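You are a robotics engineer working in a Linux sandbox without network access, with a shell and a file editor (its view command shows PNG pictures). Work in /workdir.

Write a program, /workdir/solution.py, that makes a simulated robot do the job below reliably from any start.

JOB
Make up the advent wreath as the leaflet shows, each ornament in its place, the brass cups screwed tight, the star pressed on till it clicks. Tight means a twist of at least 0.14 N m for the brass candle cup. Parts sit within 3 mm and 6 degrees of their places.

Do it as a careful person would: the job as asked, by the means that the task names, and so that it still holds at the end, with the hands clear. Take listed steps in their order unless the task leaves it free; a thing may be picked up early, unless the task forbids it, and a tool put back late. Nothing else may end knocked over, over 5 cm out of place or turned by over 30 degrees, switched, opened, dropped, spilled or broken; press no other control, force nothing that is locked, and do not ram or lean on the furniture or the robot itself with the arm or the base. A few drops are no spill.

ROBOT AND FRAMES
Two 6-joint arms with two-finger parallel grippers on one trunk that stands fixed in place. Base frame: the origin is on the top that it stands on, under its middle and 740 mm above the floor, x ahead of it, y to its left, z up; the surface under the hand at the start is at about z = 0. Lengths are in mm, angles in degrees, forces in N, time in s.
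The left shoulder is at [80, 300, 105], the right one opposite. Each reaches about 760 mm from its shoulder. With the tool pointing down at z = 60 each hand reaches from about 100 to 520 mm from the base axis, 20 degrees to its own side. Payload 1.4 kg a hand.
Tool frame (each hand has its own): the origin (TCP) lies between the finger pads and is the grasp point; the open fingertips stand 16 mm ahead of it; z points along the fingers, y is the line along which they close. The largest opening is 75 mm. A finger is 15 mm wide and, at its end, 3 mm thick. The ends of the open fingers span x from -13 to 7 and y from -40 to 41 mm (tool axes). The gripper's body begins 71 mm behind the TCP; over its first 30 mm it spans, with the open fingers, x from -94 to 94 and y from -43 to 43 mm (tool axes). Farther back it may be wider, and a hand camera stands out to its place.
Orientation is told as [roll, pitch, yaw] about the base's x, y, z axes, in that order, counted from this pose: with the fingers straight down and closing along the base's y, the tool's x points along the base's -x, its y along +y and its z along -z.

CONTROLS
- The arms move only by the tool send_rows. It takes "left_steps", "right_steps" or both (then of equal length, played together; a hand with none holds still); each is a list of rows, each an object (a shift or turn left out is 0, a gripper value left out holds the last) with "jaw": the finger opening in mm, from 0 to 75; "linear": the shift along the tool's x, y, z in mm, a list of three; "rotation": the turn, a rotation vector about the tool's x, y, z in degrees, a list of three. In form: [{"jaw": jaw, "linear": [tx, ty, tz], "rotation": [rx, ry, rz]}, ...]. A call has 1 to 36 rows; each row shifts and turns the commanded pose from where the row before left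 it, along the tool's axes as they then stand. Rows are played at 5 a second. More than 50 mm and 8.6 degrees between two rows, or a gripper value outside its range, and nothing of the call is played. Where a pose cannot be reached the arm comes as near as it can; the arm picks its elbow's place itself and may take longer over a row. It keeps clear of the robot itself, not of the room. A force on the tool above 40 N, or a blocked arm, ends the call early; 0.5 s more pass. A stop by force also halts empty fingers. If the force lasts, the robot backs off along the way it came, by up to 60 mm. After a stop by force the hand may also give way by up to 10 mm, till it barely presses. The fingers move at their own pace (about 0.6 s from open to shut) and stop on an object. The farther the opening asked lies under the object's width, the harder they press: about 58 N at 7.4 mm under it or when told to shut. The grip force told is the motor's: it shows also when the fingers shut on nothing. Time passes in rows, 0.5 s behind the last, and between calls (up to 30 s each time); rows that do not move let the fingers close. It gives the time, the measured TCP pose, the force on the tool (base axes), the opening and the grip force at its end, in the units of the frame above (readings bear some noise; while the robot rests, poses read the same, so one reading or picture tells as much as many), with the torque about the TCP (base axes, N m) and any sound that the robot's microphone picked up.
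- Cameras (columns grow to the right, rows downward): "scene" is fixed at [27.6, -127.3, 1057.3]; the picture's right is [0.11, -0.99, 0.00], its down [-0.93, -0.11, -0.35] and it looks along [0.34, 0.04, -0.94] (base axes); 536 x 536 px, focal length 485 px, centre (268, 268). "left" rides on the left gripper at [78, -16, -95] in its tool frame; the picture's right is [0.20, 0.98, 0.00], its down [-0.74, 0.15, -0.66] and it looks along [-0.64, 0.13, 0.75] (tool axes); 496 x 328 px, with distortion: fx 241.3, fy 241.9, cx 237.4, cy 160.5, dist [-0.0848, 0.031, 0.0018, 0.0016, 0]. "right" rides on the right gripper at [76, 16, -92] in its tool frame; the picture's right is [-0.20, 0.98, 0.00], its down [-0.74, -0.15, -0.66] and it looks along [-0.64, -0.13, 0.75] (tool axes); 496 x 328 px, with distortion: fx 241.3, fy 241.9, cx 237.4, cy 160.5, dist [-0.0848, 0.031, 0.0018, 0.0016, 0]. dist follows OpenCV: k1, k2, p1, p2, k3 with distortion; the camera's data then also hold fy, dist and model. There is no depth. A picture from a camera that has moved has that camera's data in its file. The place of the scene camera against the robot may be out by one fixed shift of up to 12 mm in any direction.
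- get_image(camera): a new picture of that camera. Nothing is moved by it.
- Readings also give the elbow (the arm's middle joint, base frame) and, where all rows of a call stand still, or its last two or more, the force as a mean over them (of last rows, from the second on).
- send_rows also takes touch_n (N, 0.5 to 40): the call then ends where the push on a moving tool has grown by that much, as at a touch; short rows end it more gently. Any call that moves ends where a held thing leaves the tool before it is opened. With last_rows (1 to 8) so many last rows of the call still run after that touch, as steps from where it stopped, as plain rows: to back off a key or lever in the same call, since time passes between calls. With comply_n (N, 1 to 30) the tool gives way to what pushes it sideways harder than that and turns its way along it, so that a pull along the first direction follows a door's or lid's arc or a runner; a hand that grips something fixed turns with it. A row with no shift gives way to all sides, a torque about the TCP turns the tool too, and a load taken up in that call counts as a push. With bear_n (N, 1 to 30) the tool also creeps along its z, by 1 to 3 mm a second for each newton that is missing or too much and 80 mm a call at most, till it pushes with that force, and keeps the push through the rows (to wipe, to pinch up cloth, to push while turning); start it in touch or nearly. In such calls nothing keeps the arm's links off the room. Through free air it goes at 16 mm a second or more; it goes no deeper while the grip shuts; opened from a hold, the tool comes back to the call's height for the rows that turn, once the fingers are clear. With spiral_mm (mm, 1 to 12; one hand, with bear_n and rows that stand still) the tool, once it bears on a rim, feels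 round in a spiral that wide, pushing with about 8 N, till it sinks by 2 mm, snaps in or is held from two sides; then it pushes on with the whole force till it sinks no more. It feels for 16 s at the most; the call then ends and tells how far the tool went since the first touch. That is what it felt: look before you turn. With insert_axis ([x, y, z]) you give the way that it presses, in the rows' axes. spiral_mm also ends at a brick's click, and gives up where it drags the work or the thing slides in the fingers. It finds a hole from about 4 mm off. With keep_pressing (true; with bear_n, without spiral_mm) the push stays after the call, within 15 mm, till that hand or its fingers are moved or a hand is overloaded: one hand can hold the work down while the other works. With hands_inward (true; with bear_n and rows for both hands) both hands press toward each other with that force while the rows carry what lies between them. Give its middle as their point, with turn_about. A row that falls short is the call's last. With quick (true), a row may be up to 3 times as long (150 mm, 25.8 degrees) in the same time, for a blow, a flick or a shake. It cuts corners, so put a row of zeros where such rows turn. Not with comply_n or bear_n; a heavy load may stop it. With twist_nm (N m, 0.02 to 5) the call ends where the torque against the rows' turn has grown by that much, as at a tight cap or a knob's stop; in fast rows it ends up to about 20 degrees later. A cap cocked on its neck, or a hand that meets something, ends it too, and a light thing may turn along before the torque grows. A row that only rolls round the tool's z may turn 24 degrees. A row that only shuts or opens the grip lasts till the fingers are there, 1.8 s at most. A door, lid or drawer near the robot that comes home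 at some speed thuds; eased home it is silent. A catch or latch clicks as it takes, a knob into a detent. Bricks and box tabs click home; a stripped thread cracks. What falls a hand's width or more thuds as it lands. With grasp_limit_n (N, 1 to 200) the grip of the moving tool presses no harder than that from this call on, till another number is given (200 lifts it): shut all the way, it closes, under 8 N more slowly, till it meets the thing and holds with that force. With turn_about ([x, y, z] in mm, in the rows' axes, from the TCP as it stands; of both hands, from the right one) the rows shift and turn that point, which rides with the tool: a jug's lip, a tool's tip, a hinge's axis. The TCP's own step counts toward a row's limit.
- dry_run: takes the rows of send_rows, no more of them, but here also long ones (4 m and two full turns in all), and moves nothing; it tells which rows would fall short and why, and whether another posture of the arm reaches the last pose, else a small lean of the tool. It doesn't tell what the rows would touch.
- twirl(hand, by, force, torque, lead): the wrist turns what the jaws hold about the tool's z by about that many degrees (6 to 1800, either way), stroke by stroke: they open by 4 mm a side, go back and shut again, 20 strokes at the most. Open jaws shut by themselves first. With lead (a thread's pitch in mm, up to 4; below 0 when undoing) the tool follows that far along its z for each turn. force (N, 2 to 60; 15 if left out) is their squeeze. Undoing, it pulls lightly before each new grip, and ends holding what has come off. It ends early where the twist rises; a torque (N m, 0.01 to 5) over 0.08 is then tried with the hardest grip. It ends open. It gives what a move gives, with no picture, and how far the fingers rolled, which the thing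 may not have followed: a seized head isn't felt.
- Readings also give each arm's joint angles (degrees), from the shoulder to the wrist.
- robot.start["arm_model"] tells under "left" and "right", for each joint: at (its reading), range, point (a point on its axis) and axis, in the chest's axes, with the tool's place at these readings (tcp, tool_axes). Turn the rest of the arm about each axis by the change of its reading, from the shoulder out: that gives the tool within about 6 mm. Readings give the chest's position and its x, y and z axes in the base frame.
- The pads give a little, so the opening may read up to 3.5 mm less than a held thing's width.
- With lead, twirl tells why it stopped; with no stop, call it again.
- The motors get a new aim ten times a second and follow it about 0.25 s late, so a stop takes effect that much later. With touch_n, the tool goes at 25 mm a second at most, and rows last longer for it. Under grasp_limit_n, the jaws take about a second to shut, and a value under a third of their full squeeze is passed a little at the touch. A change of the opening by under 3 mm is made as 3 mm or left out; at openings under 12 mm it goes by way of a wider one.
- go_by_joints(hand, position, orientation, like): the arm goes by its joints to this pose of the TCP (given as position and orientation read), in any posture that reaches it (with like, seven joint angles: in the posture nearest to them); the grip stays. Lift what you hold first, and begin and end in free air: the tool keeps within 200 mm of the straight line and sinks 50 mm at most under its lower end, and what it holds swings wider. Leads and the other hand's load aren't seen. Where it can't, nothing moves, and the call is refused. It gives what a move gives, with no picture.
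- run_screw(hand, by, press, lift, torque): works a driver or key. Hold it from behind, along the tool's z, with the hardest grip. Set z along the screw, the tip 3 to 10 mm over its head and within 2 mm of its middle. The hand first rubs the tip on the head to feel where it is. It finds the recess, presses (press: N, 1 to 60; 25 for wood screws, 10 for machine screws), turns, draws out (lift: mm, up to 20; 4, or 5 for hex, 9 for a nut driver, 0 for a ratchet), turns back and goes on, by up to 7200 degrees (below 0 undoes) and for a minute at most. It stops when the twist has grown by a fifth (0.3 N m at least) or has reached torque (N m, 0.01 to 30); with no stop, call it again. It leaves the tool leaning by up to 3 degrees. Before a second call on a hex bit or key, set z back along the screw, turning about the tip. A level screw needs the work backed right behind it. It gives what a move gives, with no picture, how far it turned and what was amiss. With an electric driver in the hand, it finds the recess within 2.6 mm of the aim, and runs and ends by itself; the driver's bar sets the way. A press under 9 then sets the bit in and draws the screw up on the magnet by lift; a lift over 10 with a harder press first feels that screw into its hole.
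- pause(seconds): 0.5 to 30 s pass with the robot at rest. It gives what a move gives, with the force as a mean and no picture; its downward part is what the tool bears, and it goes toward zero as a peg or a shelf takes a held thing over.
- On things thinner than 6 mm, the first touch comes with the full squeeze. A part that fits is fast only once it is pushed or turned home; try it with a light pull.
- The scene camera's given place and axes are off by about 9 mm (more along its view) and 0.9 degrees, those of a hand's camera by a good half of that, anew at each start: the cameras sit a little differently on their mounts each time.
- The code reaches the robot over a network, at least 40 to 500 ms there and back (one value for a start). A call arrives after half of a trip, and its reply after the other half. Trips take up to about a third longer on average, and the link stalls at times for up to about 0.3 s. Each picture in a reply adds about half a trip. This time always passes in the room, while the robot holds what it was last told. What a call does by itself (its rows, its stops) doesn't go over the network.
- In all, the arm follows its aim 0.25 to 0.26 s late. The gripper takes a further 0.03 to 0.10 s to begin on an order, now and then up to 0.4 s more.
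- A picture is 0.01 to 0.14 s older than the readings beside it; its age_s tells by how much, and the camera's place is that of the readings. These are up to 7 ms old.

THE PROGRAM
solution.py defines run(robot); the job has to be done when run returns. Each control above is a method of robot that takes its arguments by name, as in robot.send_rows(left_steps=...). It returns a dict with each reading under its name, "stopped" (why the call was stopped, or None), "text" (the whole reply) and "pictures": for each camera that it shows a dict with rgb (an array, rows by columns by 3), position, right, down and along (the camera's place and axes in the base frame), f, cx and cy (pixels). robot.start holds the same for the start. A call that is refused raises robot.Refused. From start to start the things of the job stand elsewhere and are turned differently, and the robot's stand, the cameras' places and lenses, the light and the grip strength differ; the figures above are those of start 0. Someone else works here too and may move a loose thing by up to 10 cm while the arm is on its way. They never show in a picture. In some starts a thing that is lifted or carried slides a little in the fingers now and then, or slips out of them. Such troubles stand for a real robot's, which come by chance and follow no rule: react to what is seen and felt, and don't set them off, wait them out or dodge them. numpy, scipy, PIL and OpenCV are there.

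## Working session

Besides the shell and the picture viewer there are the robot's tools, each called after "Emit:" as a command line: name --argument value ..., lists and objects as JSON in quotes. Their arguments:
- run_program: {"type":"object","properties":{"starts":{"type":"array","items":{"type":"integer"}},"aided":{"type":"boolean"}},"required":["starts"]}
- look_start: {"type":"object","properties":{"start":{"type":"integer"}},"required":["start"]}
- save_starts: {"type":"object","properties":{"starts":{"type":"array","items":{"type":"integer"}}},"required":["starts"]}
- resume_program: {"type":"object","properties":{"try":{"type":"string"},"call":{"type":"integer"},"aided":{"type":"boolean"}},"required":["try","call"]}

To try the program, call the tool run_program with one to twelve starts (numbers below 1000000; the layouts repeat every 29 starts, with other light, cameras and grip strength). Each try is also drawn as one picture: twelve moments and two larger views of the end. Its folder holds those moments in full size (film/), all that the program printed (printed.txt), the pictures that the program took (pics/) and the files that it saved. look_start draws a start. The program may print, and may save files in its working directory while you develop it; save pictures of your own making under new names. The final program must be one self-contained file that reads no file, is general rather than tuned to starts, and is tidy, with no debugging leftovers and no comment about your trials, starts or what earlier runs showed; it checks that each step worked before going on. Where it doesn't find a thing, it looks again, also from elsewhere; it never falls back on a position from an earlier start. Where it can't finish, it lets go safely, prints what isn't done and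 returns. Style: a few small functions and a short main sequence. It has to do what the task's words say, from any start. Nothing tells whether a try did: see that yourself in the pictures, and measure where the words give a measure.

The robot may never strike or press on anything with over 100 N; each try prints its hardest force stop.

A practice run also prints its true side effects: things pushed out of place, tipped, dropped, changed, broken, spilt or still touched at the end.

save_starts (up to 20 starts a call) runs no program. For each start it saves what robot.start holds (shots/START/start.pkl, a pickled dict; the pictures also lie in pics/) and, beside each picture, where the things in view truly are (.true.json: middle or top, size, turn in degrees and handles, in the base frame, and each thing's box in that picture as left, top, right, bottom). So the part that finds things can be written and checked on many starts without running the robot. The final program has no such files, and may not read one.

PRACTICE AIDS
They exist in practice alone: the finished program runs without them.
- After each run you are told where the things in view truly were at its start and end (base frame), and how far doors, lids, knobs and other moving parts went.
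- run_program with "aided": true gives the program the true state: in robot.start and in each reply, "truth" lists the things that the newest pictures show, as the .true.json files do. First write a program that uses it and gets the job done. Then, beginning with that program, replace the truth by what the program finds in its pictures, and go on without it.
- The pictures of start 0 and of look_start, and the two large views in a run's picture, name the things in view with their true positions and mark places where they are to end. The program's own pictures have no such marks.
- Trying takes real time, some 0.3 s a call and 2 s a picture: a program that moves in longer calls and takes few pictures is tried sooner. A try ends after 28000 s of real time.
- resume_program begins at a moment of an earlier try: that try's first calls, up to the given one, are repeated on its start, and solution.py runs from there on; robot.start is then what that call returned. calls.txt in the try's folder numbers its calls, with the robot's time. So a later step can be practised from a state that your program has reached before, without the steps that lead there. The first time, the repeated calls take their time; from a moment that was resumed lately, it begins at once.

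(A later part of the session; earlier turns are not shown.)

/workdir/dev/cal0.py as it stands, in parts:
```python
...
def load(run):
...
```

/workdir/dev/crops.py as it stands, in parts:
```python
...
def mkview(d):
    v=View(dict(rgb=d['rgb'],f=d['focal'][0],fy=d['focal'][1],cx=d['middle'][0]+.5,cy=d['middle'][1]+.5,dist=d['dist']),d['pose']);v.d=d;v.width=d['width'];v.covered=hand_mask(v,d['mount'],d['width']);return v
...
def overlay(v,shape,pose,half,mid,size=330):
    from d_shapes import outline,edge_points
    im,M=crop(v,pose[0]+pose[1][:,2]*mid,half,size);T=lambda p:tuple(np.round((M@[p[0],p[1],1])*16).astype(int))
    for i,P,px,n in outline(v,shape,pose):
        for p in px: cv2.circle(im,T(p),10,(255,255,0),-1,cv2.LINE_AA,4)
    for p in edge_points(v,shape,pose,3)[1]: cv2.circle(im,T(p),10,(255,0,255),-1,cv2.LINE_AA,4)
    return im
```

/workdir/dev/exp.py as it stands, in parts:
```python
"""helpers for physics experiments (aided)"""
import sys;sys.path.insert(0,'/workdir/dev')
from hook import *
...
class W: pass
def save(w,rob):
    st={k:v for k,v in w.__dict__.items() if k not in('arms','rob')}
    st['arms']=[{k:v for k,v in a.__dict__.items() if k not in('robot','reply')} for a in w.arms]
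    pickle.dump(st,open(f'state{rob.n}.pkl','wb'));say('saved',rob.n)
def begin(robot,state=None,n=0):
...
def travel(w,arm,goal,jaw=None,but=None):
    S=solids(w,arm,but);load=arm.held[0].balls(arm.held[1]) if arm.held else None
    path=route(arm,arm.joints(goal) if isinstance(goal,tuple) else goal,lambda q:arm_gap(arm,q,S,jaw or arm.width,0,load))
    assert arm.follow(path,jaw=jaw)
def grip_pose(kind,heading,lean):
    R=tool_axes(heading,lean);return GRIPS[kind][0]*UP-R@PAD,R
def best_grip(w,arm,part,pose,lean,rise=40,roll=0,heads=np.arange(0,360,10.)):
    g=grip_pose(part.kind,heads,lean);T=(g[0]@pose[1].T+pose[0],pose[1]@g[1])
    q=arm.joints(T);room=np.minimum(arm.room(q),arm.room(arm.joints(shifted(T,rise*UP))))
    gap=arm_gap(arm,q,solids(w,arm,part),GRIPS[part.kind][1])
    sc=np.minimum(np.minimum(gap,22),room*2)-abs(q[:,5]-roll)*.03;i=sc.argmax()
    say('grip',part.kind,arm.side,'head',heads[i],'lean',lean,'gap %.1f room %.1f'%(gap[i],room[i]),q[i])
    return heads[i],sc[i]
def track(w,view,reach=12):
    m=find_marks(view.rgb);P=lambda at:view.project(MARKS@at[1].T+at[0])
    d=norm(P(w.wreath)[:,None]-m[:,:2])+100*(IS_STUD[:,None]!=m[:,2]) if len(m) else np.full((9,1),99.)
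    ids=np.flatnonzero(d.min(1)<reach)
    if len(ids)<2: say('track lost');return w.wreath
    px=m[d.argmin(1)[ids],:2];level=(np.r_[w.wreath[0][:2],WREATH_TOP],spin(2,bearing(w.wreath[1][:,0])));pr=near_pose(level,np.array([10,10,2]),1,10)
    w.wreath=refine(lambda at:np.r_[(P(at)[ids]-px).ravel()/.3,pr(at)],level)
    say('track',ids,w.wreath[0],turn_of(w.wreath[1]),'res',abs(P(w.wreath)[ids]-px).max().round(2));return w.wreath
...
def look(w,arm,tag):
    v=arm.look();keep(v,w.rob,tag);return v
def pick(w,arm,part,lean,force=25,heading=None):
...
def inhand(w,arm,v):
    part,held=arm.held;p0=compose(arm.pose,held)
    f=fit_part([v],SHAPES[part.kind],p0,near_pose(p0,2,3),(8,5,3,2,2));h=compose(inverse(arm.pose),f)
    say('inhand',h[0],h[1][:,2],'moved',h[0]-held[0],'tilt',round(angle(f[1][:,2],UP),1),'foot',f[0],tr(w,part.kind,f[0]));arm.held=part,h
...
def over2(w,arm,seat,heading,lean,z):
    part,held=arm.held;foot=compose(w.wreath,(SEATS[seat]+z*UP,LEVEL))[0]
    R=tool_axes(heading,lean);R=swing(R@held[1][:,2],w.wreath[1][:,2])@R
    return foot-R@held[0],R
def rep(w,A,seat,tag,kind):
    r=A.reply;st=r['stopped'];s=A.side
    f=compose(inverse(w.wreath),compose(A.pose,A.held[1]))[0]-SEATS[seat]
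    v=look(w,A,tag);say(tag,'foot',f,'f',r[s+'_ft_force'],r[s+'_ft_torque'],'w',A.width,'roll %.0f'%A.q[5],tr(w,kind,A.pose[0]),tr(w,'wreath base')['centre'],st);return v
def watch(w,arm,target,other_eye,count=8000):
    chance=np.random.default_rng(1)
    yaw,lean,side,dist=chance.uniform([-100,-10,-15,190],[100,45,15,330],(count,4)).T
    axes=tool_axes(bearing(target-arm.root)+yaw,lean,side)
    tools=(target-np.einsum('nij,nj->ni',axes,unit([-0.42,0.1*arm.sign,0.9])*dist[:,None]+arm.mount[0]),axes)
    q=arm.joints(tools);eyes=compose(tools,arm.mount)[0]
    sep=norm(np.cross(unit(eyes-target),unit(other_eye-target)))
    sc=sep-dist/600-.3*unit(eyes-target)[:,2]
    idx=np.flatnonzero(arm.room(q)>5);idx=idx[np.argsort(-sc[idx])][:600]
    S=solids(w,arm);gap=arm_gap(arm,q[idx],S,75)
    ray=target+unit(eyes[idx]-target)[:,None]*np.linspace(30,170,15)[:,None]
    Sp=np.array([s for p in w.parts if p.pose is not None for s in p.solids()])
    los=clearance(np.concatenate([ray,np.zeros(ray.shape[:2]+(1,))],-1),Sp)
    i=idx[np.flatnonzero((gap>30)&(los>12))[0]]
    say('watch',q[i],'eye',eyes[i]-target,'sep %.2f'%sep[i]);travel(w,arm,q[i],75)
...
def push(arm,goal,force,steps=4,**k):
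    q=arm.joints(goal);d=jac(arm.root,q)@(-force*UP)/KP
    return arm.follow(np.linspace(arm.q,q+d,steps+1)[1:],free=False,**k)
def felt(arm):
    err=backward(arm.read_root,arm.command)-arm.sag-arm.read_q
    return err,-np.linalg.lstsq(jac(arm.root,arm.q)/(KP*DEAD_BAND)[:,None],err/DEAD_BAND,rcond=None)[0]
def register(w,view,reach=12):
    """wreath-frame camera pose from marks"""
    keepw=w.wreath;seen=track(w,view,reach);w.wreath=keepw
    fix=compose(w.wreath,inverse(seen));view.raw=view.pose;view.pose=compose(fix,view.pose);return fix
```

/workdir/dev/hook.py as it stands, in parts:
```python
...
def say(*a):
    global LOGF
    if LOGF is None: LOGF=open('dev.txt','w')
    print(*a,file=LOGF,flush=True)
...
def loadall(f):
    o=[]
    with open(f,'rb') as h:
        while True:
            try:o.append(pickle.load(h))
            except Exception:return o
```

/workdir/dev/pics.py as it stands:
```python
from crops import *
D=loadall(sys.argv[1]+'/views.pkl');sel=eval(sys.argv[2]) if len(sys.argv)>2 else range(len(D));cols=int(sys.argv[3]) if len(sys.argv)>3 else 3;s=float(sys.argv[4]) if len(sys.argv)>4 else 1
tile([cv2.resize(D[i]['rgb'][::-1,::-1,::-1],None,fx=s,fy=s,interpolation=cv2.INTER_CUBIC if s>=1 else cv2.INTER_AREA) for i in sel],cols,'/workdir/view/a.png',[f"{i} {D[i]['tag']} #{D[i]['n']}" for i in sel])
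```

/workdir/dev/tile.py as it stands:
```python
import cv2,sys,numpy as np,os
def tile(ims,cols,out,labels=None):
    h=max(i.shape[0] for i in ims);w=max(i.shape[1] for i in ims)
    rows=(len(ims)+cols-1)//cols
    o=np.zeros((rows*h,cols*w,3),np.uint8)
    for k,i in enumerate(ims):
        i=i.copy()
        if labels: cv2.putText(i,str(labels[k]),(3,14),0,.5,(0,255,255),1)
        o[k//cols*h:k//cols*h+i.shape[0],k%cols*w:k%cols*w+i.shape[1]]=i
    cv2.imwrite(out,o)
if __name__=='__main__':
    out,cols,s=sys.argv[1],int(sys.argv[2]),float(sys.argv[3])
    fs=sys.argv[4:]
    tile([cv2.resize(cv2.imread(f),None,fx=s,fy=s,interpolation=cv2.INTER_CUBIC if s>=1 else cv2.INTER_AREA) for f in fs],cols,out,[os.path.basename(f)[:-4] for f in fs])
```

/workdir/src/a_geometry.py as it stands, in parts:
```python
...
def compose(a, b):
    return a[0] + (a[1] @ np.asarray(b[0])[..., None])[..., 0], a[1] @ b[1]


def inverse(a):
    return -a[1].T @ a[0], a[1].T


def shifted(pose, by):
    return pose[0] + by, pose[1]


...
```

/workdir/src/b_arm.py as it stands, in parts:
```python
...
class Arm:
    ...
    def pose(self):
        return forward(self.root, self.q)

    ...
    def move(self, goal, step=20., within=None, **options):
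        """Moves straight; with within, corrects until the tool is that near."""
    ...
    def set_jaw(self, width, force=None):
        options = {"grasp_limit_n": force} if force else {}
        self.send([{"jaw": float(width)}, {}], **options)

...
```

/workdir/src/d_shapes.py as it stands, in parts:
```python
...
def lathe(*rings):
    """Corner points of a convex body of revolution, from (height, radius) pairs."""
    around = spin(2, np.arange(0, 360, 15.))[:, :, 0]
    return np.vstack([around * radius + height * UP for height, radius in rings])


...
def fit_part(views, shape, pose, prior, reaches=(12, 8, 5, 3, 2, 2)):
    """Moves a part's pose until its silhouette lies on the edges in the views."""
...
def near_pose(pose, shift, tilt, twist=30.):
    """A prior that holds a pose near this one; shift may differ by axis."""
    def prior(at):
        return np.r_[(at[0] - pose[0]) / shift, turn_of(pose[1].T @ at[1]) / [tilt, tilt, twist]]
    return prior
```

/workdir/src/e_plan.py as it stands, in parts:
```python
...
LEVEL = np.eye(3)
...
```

View /workdir/view/a.png

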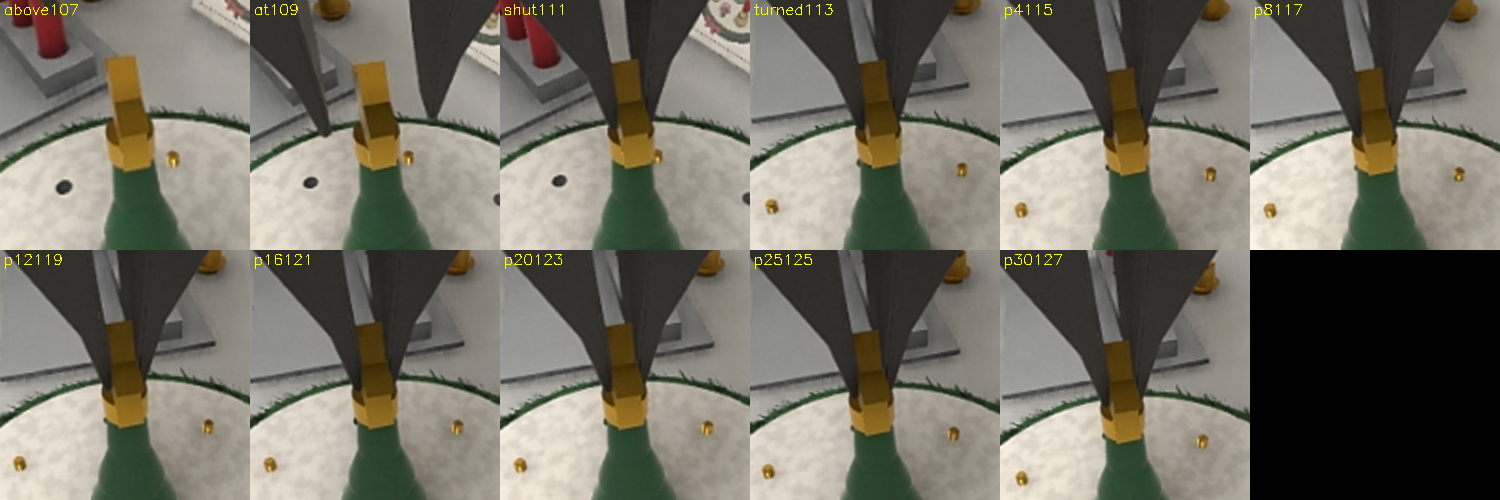

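```bash
cd /workdir; cat > solution.py <<'E'
import sys;sys.path.insert(0,'/workdir/dev')
from exp import *
def run(robot):
    w=begin(robot,'/workdir/runs/018_start21/state181.pkl',181);L,R=w.arms;rob=w.rob;seat=3
    cup=L.held[0];L.held=None;L.set_jaw(42);L.move(shifted(L.pose,40*UP));cup.pose=compose(w.wreath,(SEATS[seat],LEVEL))
    c=min([p for p in w.parts if p.kind=='candle'],key=lambda p:p.pose[0][1]);lean=12
    pick(w,L,c,lean,58)
    h,_=best_grip(w,L,c,compose(w.wreath,(SEATS[seat]+31*UP,LEVEL)),lean)
    foot=lambda:compose(inverse(w.wreath),compose(L.pose,L.held[1]))[0]-SEATS[seat]
    travel(w,L,over2(w,L,seat,h,lean,45));v=look(w,L,'over');track(w,v);inhand(w,L,v)
    watch(w,R,cup.pose[0]+30*UP,v.pose[0]);look(w,R,'side');w.h=h;save(w,rob)
    for z in (36,26,20,14,8):
        L.move(over2(w,L,seat,h,lean,z),step=3,free=False);v=rep(w,L,seat,'in %d'%z,'candle');look(w,R,'side');say(felt(L))
    at=L.pose
    for f in (5,10,15):
        push(L,at,f);rep(w,L,seat,'push %d'%f,'candle')
    L.move(at,step=1,free=False);L.set_jaw(40);rep(w,L,seat,'open','candle');L.move(shifted(L.pose,40*UP));look(w,R,'side');L.held=None;c.pose=compose(w.wreath,(SEATS[seat]+10*UP,LEVEL))
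    travel(w,L,HOME)
    for kind in ('rose','cone','blue'):
        c=[p for p in w.parts if p.kind==kind][0];h=best_grip(w,R,c,c.pose,12)[0];g=grip_pose(kind,h,12)
        travel(w,R,shifted(compose(c.pose,g),30*UP),56);v=look(w,R,kind);c.pose=fit_part([v],SHAPES[kind],c.pose,near_pose(c.pose,np.array([10,10,2]),1),(25,18,12,8,5,3,2,2))
        R.move(compose((c.pose[0],LEVEL),g),step=8,within=1)
        for f in (12,25,40,58): R.set_jaw(0,f);say(kind,f,R.width,R.reply['right_gripper_force'])
        look(w,R,kind);R.set_jaw(56);R.move(shifted(R.pose,40*UP));look(w,R,kind)
E
```

```text
(no output)
```

Emit:
resume_program --try "018_start21" --call 181 --aided true

```text
start 21: the program crashed; ended at 305 s after 16 calls; force stops 0; side effects: wreath candle3 is still touched; picture: runs/024_start21/film.png
truly, at the start (base frame, mm): wreath base middle [295.0, 43.0, 21.0], turned -90.0 degrees; red advent candle middle [355.0, 385.0, 58.0], turned -90.0 degrees; red advent candle middle [355.0, 335.0, 58.0], turned -90.0 degrees; red advent candle middle [355.0, 285.0, 58.0], turned -90.0 degrees; red advent candle middle [355.0, 235.0, 58.0], turned -90.0 degrees; pink rose pick middle [268.0, -260.0, 33.0], turned -92.0 degrees; gold bauble pick middle [473.0, -294.0, 28.0], turned 161.0 degrees; pine cone pick middle [335.0, -402.0, 31.0], turned 93.0 degrees; blue bauble pick middle [419.0, -282.0, 28.0], turned -17.0 degrees; tall wooden fir middle [445.0, -196.0, 57.0], turned -70.0 degrees; brass candle cup middle [264.0, 418.0, 23.0], turned -171.0 degrees; brass candle cup middle [179.0, 294.0, 15.0], turned 17.0 degrees; brass candle cup middle [191.0, 412.0, 15.0], turned -9.0 degrees; brass candle cup middle [434.0, 321.0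, 15.0], turned -19.0 degrees; tree star middle [441.0, -125.0, 6.0], turned -88.0 degrees; candle board middle [315.0, 310.0, 13.0], turned -90.0 degrees
truly, at the end (base frame, mm): wreath base middle [295.0, 43.0, 21.0], turned -90.0 degrees; red advent candle middle [355.0, 385.0, 58.0], turned -90.0 degrees; red advent candle middle [355.0, 335.0, 58.0], turned -90.0 degrees; red advent candle middle [355.0, 285.0, 58.0], turned -90.0 degrees; red advent candle middle [249.0, 96.0, 122.0], turned -70.0 degrees; pink rose pick middle [268.0, -260.0, 33.0], turned -92.0 degrees; gold bauble pick middle [473.0, -294.0, 28.0], turned 161.0 degrees; pine cone pick middle [335.0, -402.0, 31.0], turned 93.0 degrees; blue bauble pick middle [419.0, -282.0, 28.0], turned -17.0 degrees; tall wooden fir middle [445.0, -196.0, 57.0], turned -70.0 degrees; brass candle cup middle [252.0, 95.0, 49.0], turned -167.0 degrees; brass candle cup middle [179.0, 294.0, 15.0], turned 17.0 degrees; brass candle cup middle [191.0, 412.0, 15.0], turned -9.0 degrees; brass candle cup middle [434.0, 321.0, 15.0], turned -19.0 degrees; tree star middle [441.0, -125.0, 6.0], turned -88.0 degrees; trimmings board middle [311.0, -235.0, 13.0], turned -92.0 degrees
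Traceback (most recent call last):
  File "solution.py", line 11, in run
    watch(w,R,cup.pose[0]+30*UP,v.pose[0]);look(w,R,'side');w.h=h;save(w,rob)
    ~~~~~^^^^^^^^^^^^^^^^^^^^^^^^^^^^^^^^^
  File "/workdir/dev/exp.py", line 118, in watch
    i=idx[np.flatnonzero((gap>30)&(los>12))[0]]
          ~~~~~~~~~~~~~~~~~~~~~~~~~~~~~~~~~^^^
IndexError: index 0 is out of bounds for axis 0 with size 0
```

```bash
cd /workdir; ls runs | tail -1; cat runs/024*/dev.txt | cut -c1-300; cd dev; python3 pics.py ../runs/024_start21 "[i for i in range(len(D)) if i in (2,4,5,8,9,14,15,20,22,25,28,29)]" 3 1
```

```text
024_start21
grip candle left head 290.0 lean 12 gap 24.7 room 18.7 [-13.84   6.21 106.18  60.86   9.94  55.57]
fit1 [ 2.61 -8.14  1.89] [-3.68 -1.53  8.51]
fit2 [ 1.1  -5.84  7.08] [-4.58 -1.8   6.54]
width 19.6
inhand [23.71 -1.94 75.68] [-0.23  0.03 -0.97] moved [ 8.61 -1.83 -0.78] tilt 2.1 foot [349.07 236.2   48.69] {'centre': [355.0, 235.0, 93.0], 'yaw': -90.0, 'tilt': 1, 'foot_top_z': [42.0, 143.0]}
grip candle left head 310.0 lean 12 gap 62.4 room 10.8 [-47.46   0.2   99.53  68.6    0.77   2.76]
track [0 1 2 4 5 6] [301.18  42.3   35.25] [-0.24  0.21 -0.16] res 0.19
inhand [24.2  -1.89 74.38] [-0.23  0.02 -0.97] moved [ 0.49  0.05 -1.31] tilt 0.4 foot [244.04  98.1   81.32] {'centre': [249.0, 96.0, 122.0], 'yaw': -70.0, 'tilt': 1, 'foot_top_z': [72.0, 173.0]}
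```

View /workdir/view/a.png

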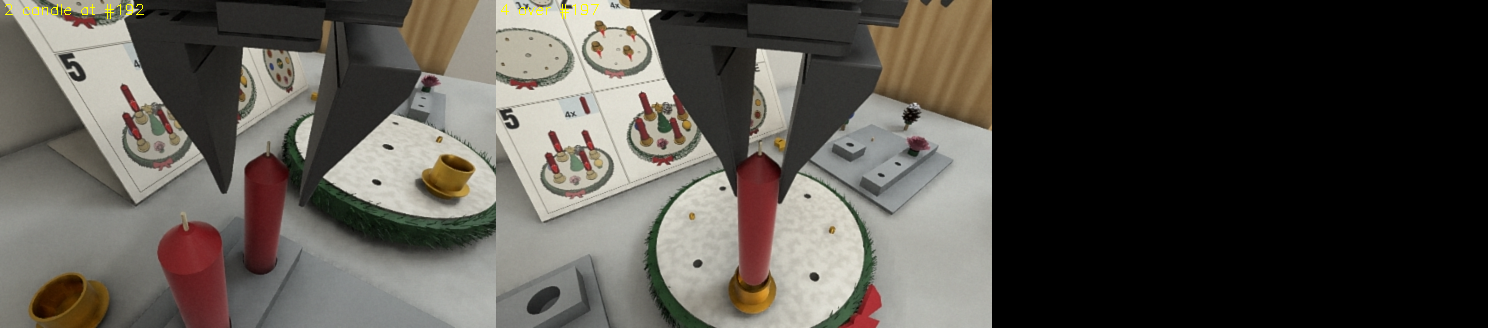

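```bash
cd /workdir; sed -i 's/np.linspace(30,170,15)/np.linspace(45,170,15)/; s/(gap>30)&(los>12)/(gap>20)\&(los>8)/; s/\[:600\]$/[:2500:2]/' dev/exp.py; python3 - <<'E'
s=open('/workdir/solution.py').read()
s=s.replace("    pick(w,L,c,lean,58)\n","    full=SHAPES['candle'];SHAPES['candle']=[('red',lathe((19,10.5),(84,10.5),(93,1)),0)]\n    pick(w,L,c,lean,58);SHAPES['candle']=full\n")
open('/workdir/solution.py','w').write(s)
E
```

```text
(no output)
```

Emit:
resume_program --try "018_start21" --call 181 --aided true

```text
start 21: the program ran to its end; ended at 367 s after 79 calls; force stops 0; side effects: wreath rose broken; picture: runs/025_start21/film.png
truly, at the start (base frame, mm): wreath base middle [295.0, 43.0, 21.0], turned -90.0 degrees; red advent candle middle [355.0, 385.0, 58.0], turned -90.0 degrees; red advent candle middle [355.0, 335.0, 58.0], turned -90.0 degrees; red advent candle middle [355.0, 285.0, 58.0], turned -90.0 degrees; red advent candle middle [355.0, 235.0, 58.0], turned -90.0 degrees; pink rose pick middle [268.0, -260.0, 33.0], turned -92.0 degrees; gold bauble pick middle [473.0, -294.0, 28.0], turned 161.0 degrees; pine cone pick middle [335.0, -402.0, 31.0], turned 93.0 degrees; blue bauble pick middle [419.0, -282.0, 28.0], turned -17.0 degrees; tall wooden fir middle [445.0, -196.0, 57.0], turned -70.0 degrees; brass candle cup middle [264.0, 418.0, 23.0], turned -171.0 degrees; brass candle cup middle [179.0, 294.0, 15.0], turned 17.0 degrees; brass candle cup middle [191.0, 412.0, 15.0], turned -9.0 degrees; brass candle cup middle [434.0, 321.0, 15.0], turned -19.0 degrees; tree star middle [441.0, -125.0, 6.0], turned -88.0 degrees; candle board middle [315.0, 310.0, 13.0], turned -90.0 degrees
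truly, at the end (base frame, mm): wreath base middle [295.0, 43.0, 21.0], turned -90.0 degrees; red advent candle middle [355.0, 385.0, 58.0], turned -90.0 degrees; red advent candle middle [355.0, 335.0, 58.0], turned -90.0 degrees; red advent candle middle [355.0, 285.0, 58.0], turned -90.0 degrees; red advent candle middle [252.0, 95.0, 95.0], turned -70.0 degrees; pink rose pick middle [268.0, -259.0, 33.0], turned -93.0 degrees; gold bauble pick middle [473.0, -294.0, 28.0], turned 161.0 degrees; pine cone pick middle [335.0, -403.0, 31.0], turned 94.0 degrees; blue bauble pick middle [420.0, -283.0, 28.0], turned -17.0 degrees; tall wooden fir middle [445.0, -196.0, 57.0], turned -70.0 degrees; brass candle cup middle [252.0, 95.0, 49.0], turned -167.0 degrees; brass candle cup middle [179.0, 294.0, 15.0], turned 17.0 degrees; brass candle cup middle [191.0, 412.0, 15.0], turned -9.0 degrees; brass candle cup middle [434.0, 321.0, 15.0], turned -19.0 degrees; tree star middle [441.0, -125.0, 6.0], turned -88.0 degrees; trimmings board middle [311.0, -235.0, 13.0], turned -92.0 degrees
```

```bash
cd /workdir; ls runs | tail -1; cat runs/025*/dev.txt | cut -c1-300; cd dev; python3 pics.py ../runs/025_start21 "[i for i in range(len(D)) if i in (4,5,8,9,14,15,20,22,25,28)]" 3 1
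```

```text
025_start21
grip candle left head 290.0 lean 12 gap 24.7 room 18.7 [-13.84   6.21 106.18  60.86   9.94  55.57]
fit1 [-3.73  3.6   9.03] [ 1.28  1.09 -0.9 ]
fit2 [-4.24  4.37  9.72] [1.59 1.21 1.24]
width 19.8
inhand [19.64 -1.05 79.89] [-0.31  0.02 -0.95] moved [ 5.36 -1.22  3.66] tilt 6.5 foot [345.98 243.13  47.67] {'centre': [354.0, 235.0, 93.0], 'yaw': -90.0, 'tilt': 0, 'foot_top_z': [42.0, 143.0]}
grip candle left head 310.0 lean 12 gap 62.4 room 10.8 [-47.46   0.2   99.53  68.6    0.77   2.76]
track [0 1 2 4 5 6] [301.22  42.09  35.28] [-0.12  0.25 -0.21] res 0.22
inhand [13.39 -0.29 80.15] [-0.22  0.   -0.97] moved [-6.25  0.76  0.26] tilt 4.5 foot [247.88  93.32  78.94] {'centre': [249.0, 95.0, 121.0], 'yaw': -70.0, 'tilt': 5, 'foot_top_z': [70.0, 172.0]}
watch [ 40.06   1.34 100.46  58.82 -38.45 -58.84] eye [  46.69 -254.7   107.87] sep 0.99
saved 198
in 36 foot [-2.03  0.93 34.41] f [-2.3, 2.1, -2.9] [-0.01, -0.04, 0.07] w 19.8 roll 3 {'centre': [252.0, 94.0, 112.0], 'yaw': -70.0, 'tilt': 0, 'foot_top_z': [62.0, 162.0]} [295.0, 43.0, 21.0] None
(array([ 0.15,  0.65, -1.03,  0.45,  0.12,  0.38]), array([ 0.14, -0.29, -0.88]))
in 26 foot [-1.96  2.2  22.79] f [1.0, -0.5, 1.2] [0.02, 0.08, 0.05] w 19.8 roll 3 {'centre': [252.0, 95.0, 101.0], 'yaw': -70.0, 'tilt': 0, 'foot_top_z': [51.0, 151.0]} [295.0, 43.0, 21.0] None
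(array([ 0.01,  0.34, -0.1 , -0.28, -0.39,  0.37]), array([-0.5 , -0.14,  0.81]))
in 20 foot [-2.01  1.99 18.29] f [2.7, -1.5, 1.4] [-0.03, 0.05, 0.04] w 19.8 roll 3 {'centre': [252.0, 95.0, 96.0], 'yaw': -70.0, 'tilt': 0, 'foot_top_z': [46.0, 146.0]} [295.0, 43.0, 21.0] None
(array([-0.19, -0.39,  0.19, -0.54, -0.46,  0.14]), array([-0.49,  0.03, -0.49]))
in 14 foot [-2.09  2.12 16.92] f [1.6, -2.7, 4.7] [0.11, 0.05, -0.04] w 19.8 roll 3 {'centre': [252.0, 96.0, 95.0], 'yaw': -70.0, 'tilt': 1, 'foot_top_z': [45.0, 145.0]} [295.0, 43.0, 21.0] None
(array([-0.19,  0.48,  0.21, -0.75, -0.36, -0.33]), array([-0.51,  0.4 ,  2.13]))
in 8 foot [-2.19  2.23 16.43] f [0.8, -1.6, 10.9] [0.16, 0.18, -0.05] w 19.8 roll 3 {'centre': [252.0, 96.0, 95.0], 'yaw': -70.0, 'tilt': 1, 'foot_top_z': [45.0, 145.0]} [295.0, 43.0, 21.0] None
(array([-0.1 ,  1.58,  1.32, -1.9 , -0.37, -0.35]), array([-1.34,  1.2 ,  8.53]))
push 5 foot [-2.2   2.78 16.34] f [-1.0, -0.5, 8.1] [-0.01, 0.05, -0.05] w 19.8 roll 3 {'centre': [251.0, 96.0, 95.0], 'yaw': -70.0, 'tilt': 1, 'foot_top_z': [45.0, 145.0]} [295.0, 43.0, 21.0] None
push 10 foot [-2.79  2.72 16.04] f [-1.5, 1.7, 9.6] [-0.07, -0.06, 0.0] w 19.8 roll 3 {'centre': [251.0, 96.0, 95.0], 'yaw': -70.0, 'tilt': 1, 'foot_top_z': [45.0, 145.0]} [295.0, 43.0, 21.0] None
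   # 218 send_rows {} [248.3, 98.8, 133.2] f [1.2, -0.6, 13.4] t [0.02, 0.05, 0.02] w 19.8 53.6 {'left hand out of reach, approached as far as the arm can': 'row 4 (row 4: the arm would meet the other arm; short by 7.0 mm and 2.0 degrees)'}
push 15 foot [-2.79  2.72 15.94] f [1.2, -0.6, 13.4] [0.02, 0.05, 0.02] w 19.8 roll 3 {'centre': [251.0, 96.0, 95.0], 'yaw': -70.0, 'tilt': 1, 'foot_top_z': [45.0, 145.0]} [295.0, 43.0, 21.0] None
open foot [-14.45  14.75   1.66] f [0.5, 0.0, 1.4] [-0.06, -0.05, -0.01] w 39.7 roll 2 {'centre': [252.0, 95.0, 95.0], 'yaw': -70.0, 'tilt': 0, 'foot_top_z': [45.0, 145.0]} [295.0, 43.0, 21.0] None
grip rose right head 10.0 lean 12 gap 30.5 room 30.4 [ 11.4  -14.32 132.36  49.97   0.29   1.37]
rose 12 33.8 8.4
rose 25 32.7 22.7
   # 232 send_rows {'grasp_limit_n': 40} [270.6, -258.6, 53.5] f [-2.0, -0.7, 0.3] t [-0.05, 0.01, 0.03] w 30.2 28.9 {'heard': 'crack'}
rose 40 30.2 28.9
rose 58 24.3 44.6
grip cone right head 340.0 lean 12 gap 40.9 room 33.6 [-20.36   4.1  116.66  47.24  -0.07  -0.35]
cone 12 30.8 7.4
cone 25 30.4 26.6
cone 40 30.2 32.0
cone 58 30.0 52.8
grip blue right head 0.0 lean 12 gap 23.9 room 31.1 [ 3.06 18.07 99.77 50.17  0.64  3.  ]
blue 12 28.9 12.8
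blue 25 28.9 21.1
blue 40 28.9 32.4
blue 58 28.9 53.1
```

View /workdir/view/a.png

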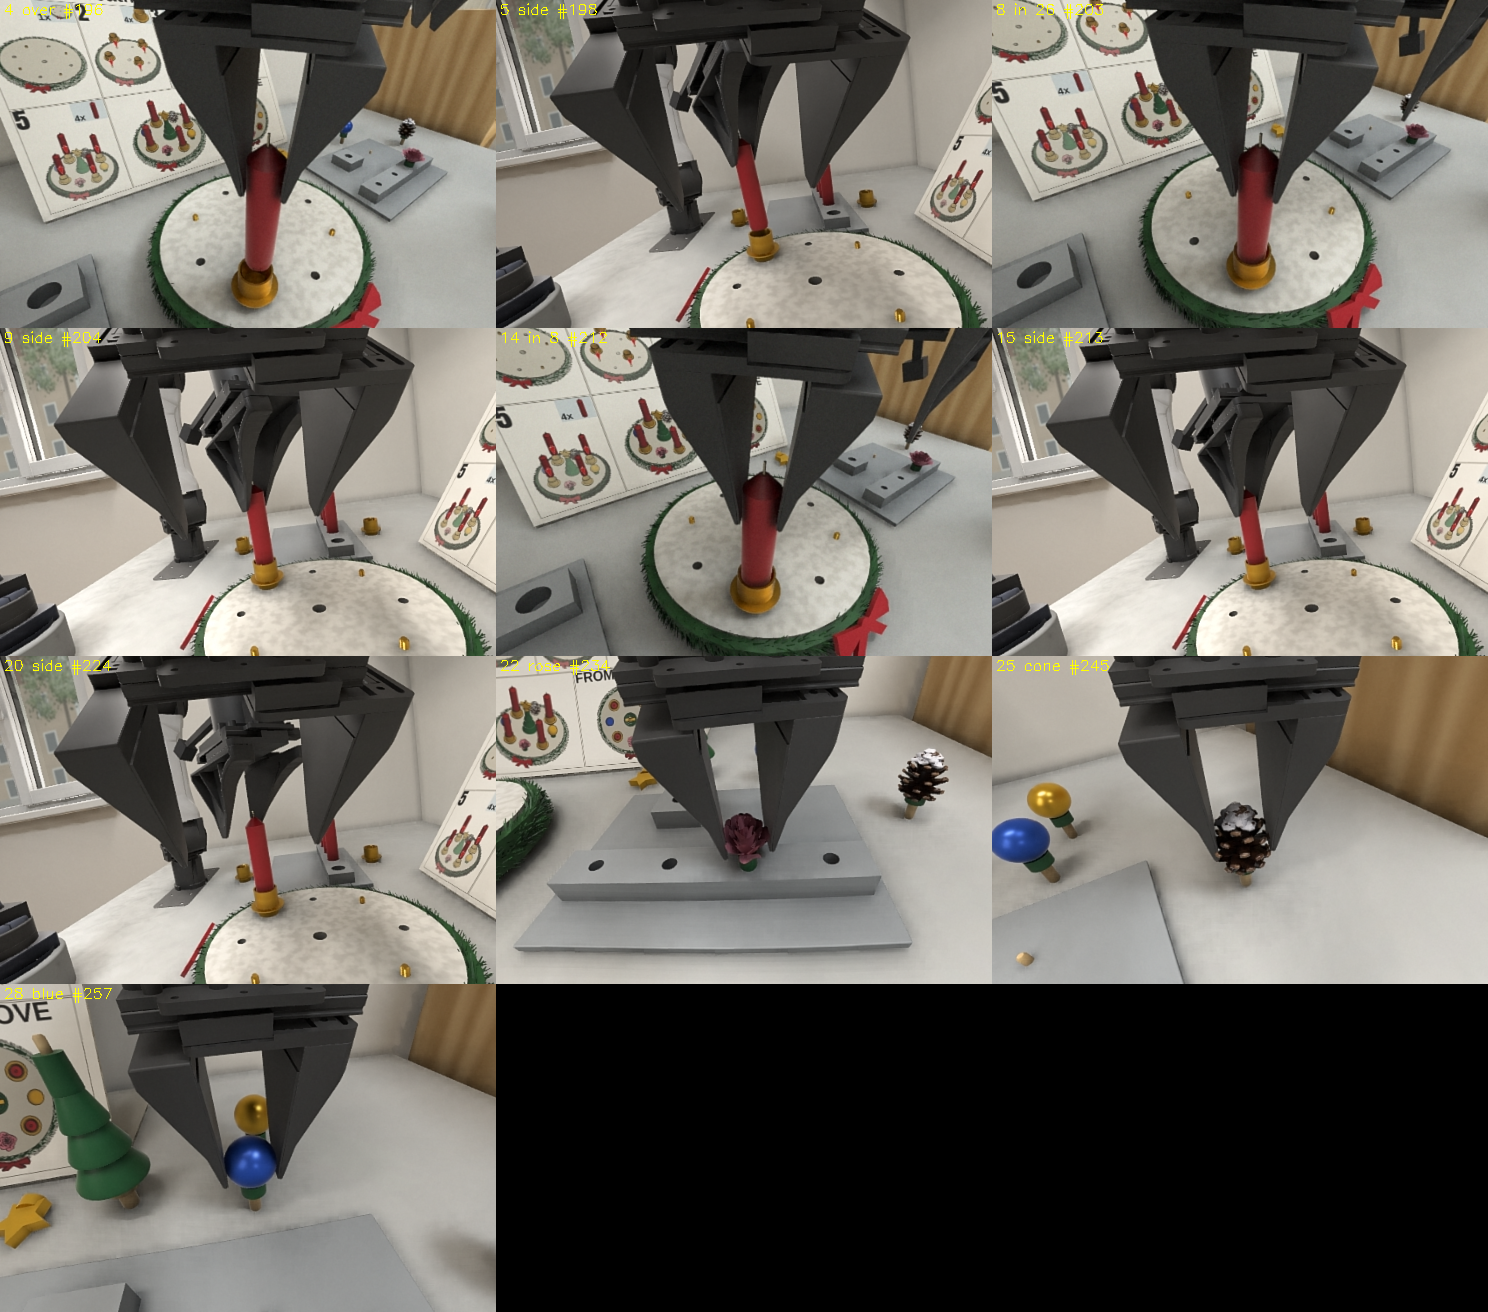

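```bash
cd /workdir/dev; cat > t4.py <<'E'
from crops import *
from exp import *
import hook;hook.LOGF=sys.stdout
w=W();st=pickle.load(open('/workdir/runs/025_start21/state198.pkl','rb'));w.wreath=(np.array([301,43,35.]),LEVEL)
D=loadall('/workdir/runs/025_start21/views.pkl');V=[mkview(d) for d in D]
print([(i,d['tag']) for i,d in enumerate(D)])
for i in (19,20): register(w,V[i])
P=compose(w.wreath,(SEATS[3]+11*UP,LEVEL))
SH=[("red", lathe((0, 10.5), (89, 10.5), (100, 1)), 0)]
ims=[overlay(V[i],SH,P,65,50,480) for i in (19,20)]+[overlay(V[i],SHAPES['cup'],shifted(P,-11*UP),28,15,480) for i in (19,20)][:1]
D=loadall('/workdir/runs/019_start21/views.pkl');V=[mkview(d) for d in D]
for i,k,m in ((29,'rose',28),(45,'cone',30),(16,'gold',30)):
    p=(np.array({'rose':[263.46,-259.98,45.86],'cone':[327.69,-407.08,34.98],'gold':[467.37,-299.4,29.9]}[k]),LEVEL)
    ims.append(overlay(V[i],SHAPES[k],p,36,m,480))
tile(ims,3,'/workdir/view/a.png')
E
python3 t4.py
```

```text
[(0, 'candle'), (1, 'candle'), (2, 'candle at'), (3, 'candle held'), (4, 'over'), (5, 'side'), (6, 'in 36'), (7, 'side'), (8, 'in 26'), (9, 'side'), (10, 'in 20'), (11, 'side'), (12, 'in 14'), (13, 'side'), (14, 'in 8'), (15, 'side'), (16, 'push 5'), (17, 'push 10'), (18, 'push 15'), (19, 'open'), (20, 'side'), (21, 'rose'), (22, 'rose'), (23, 'rose'), (24, 'cone'), (25, 'cone'), (26, 'cone'), (27, 'blue'), (28, 'blue'), (29, 'blue')]
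track [1 2 4 5] [300.08  42.22  35.04] [-0.27  0.13 -0.32] res 0.08
track [0 1 2 4 7 8] [301.51  43.96  34.73] [ 0.34  0.28 -0.1 ] res 0.11
```

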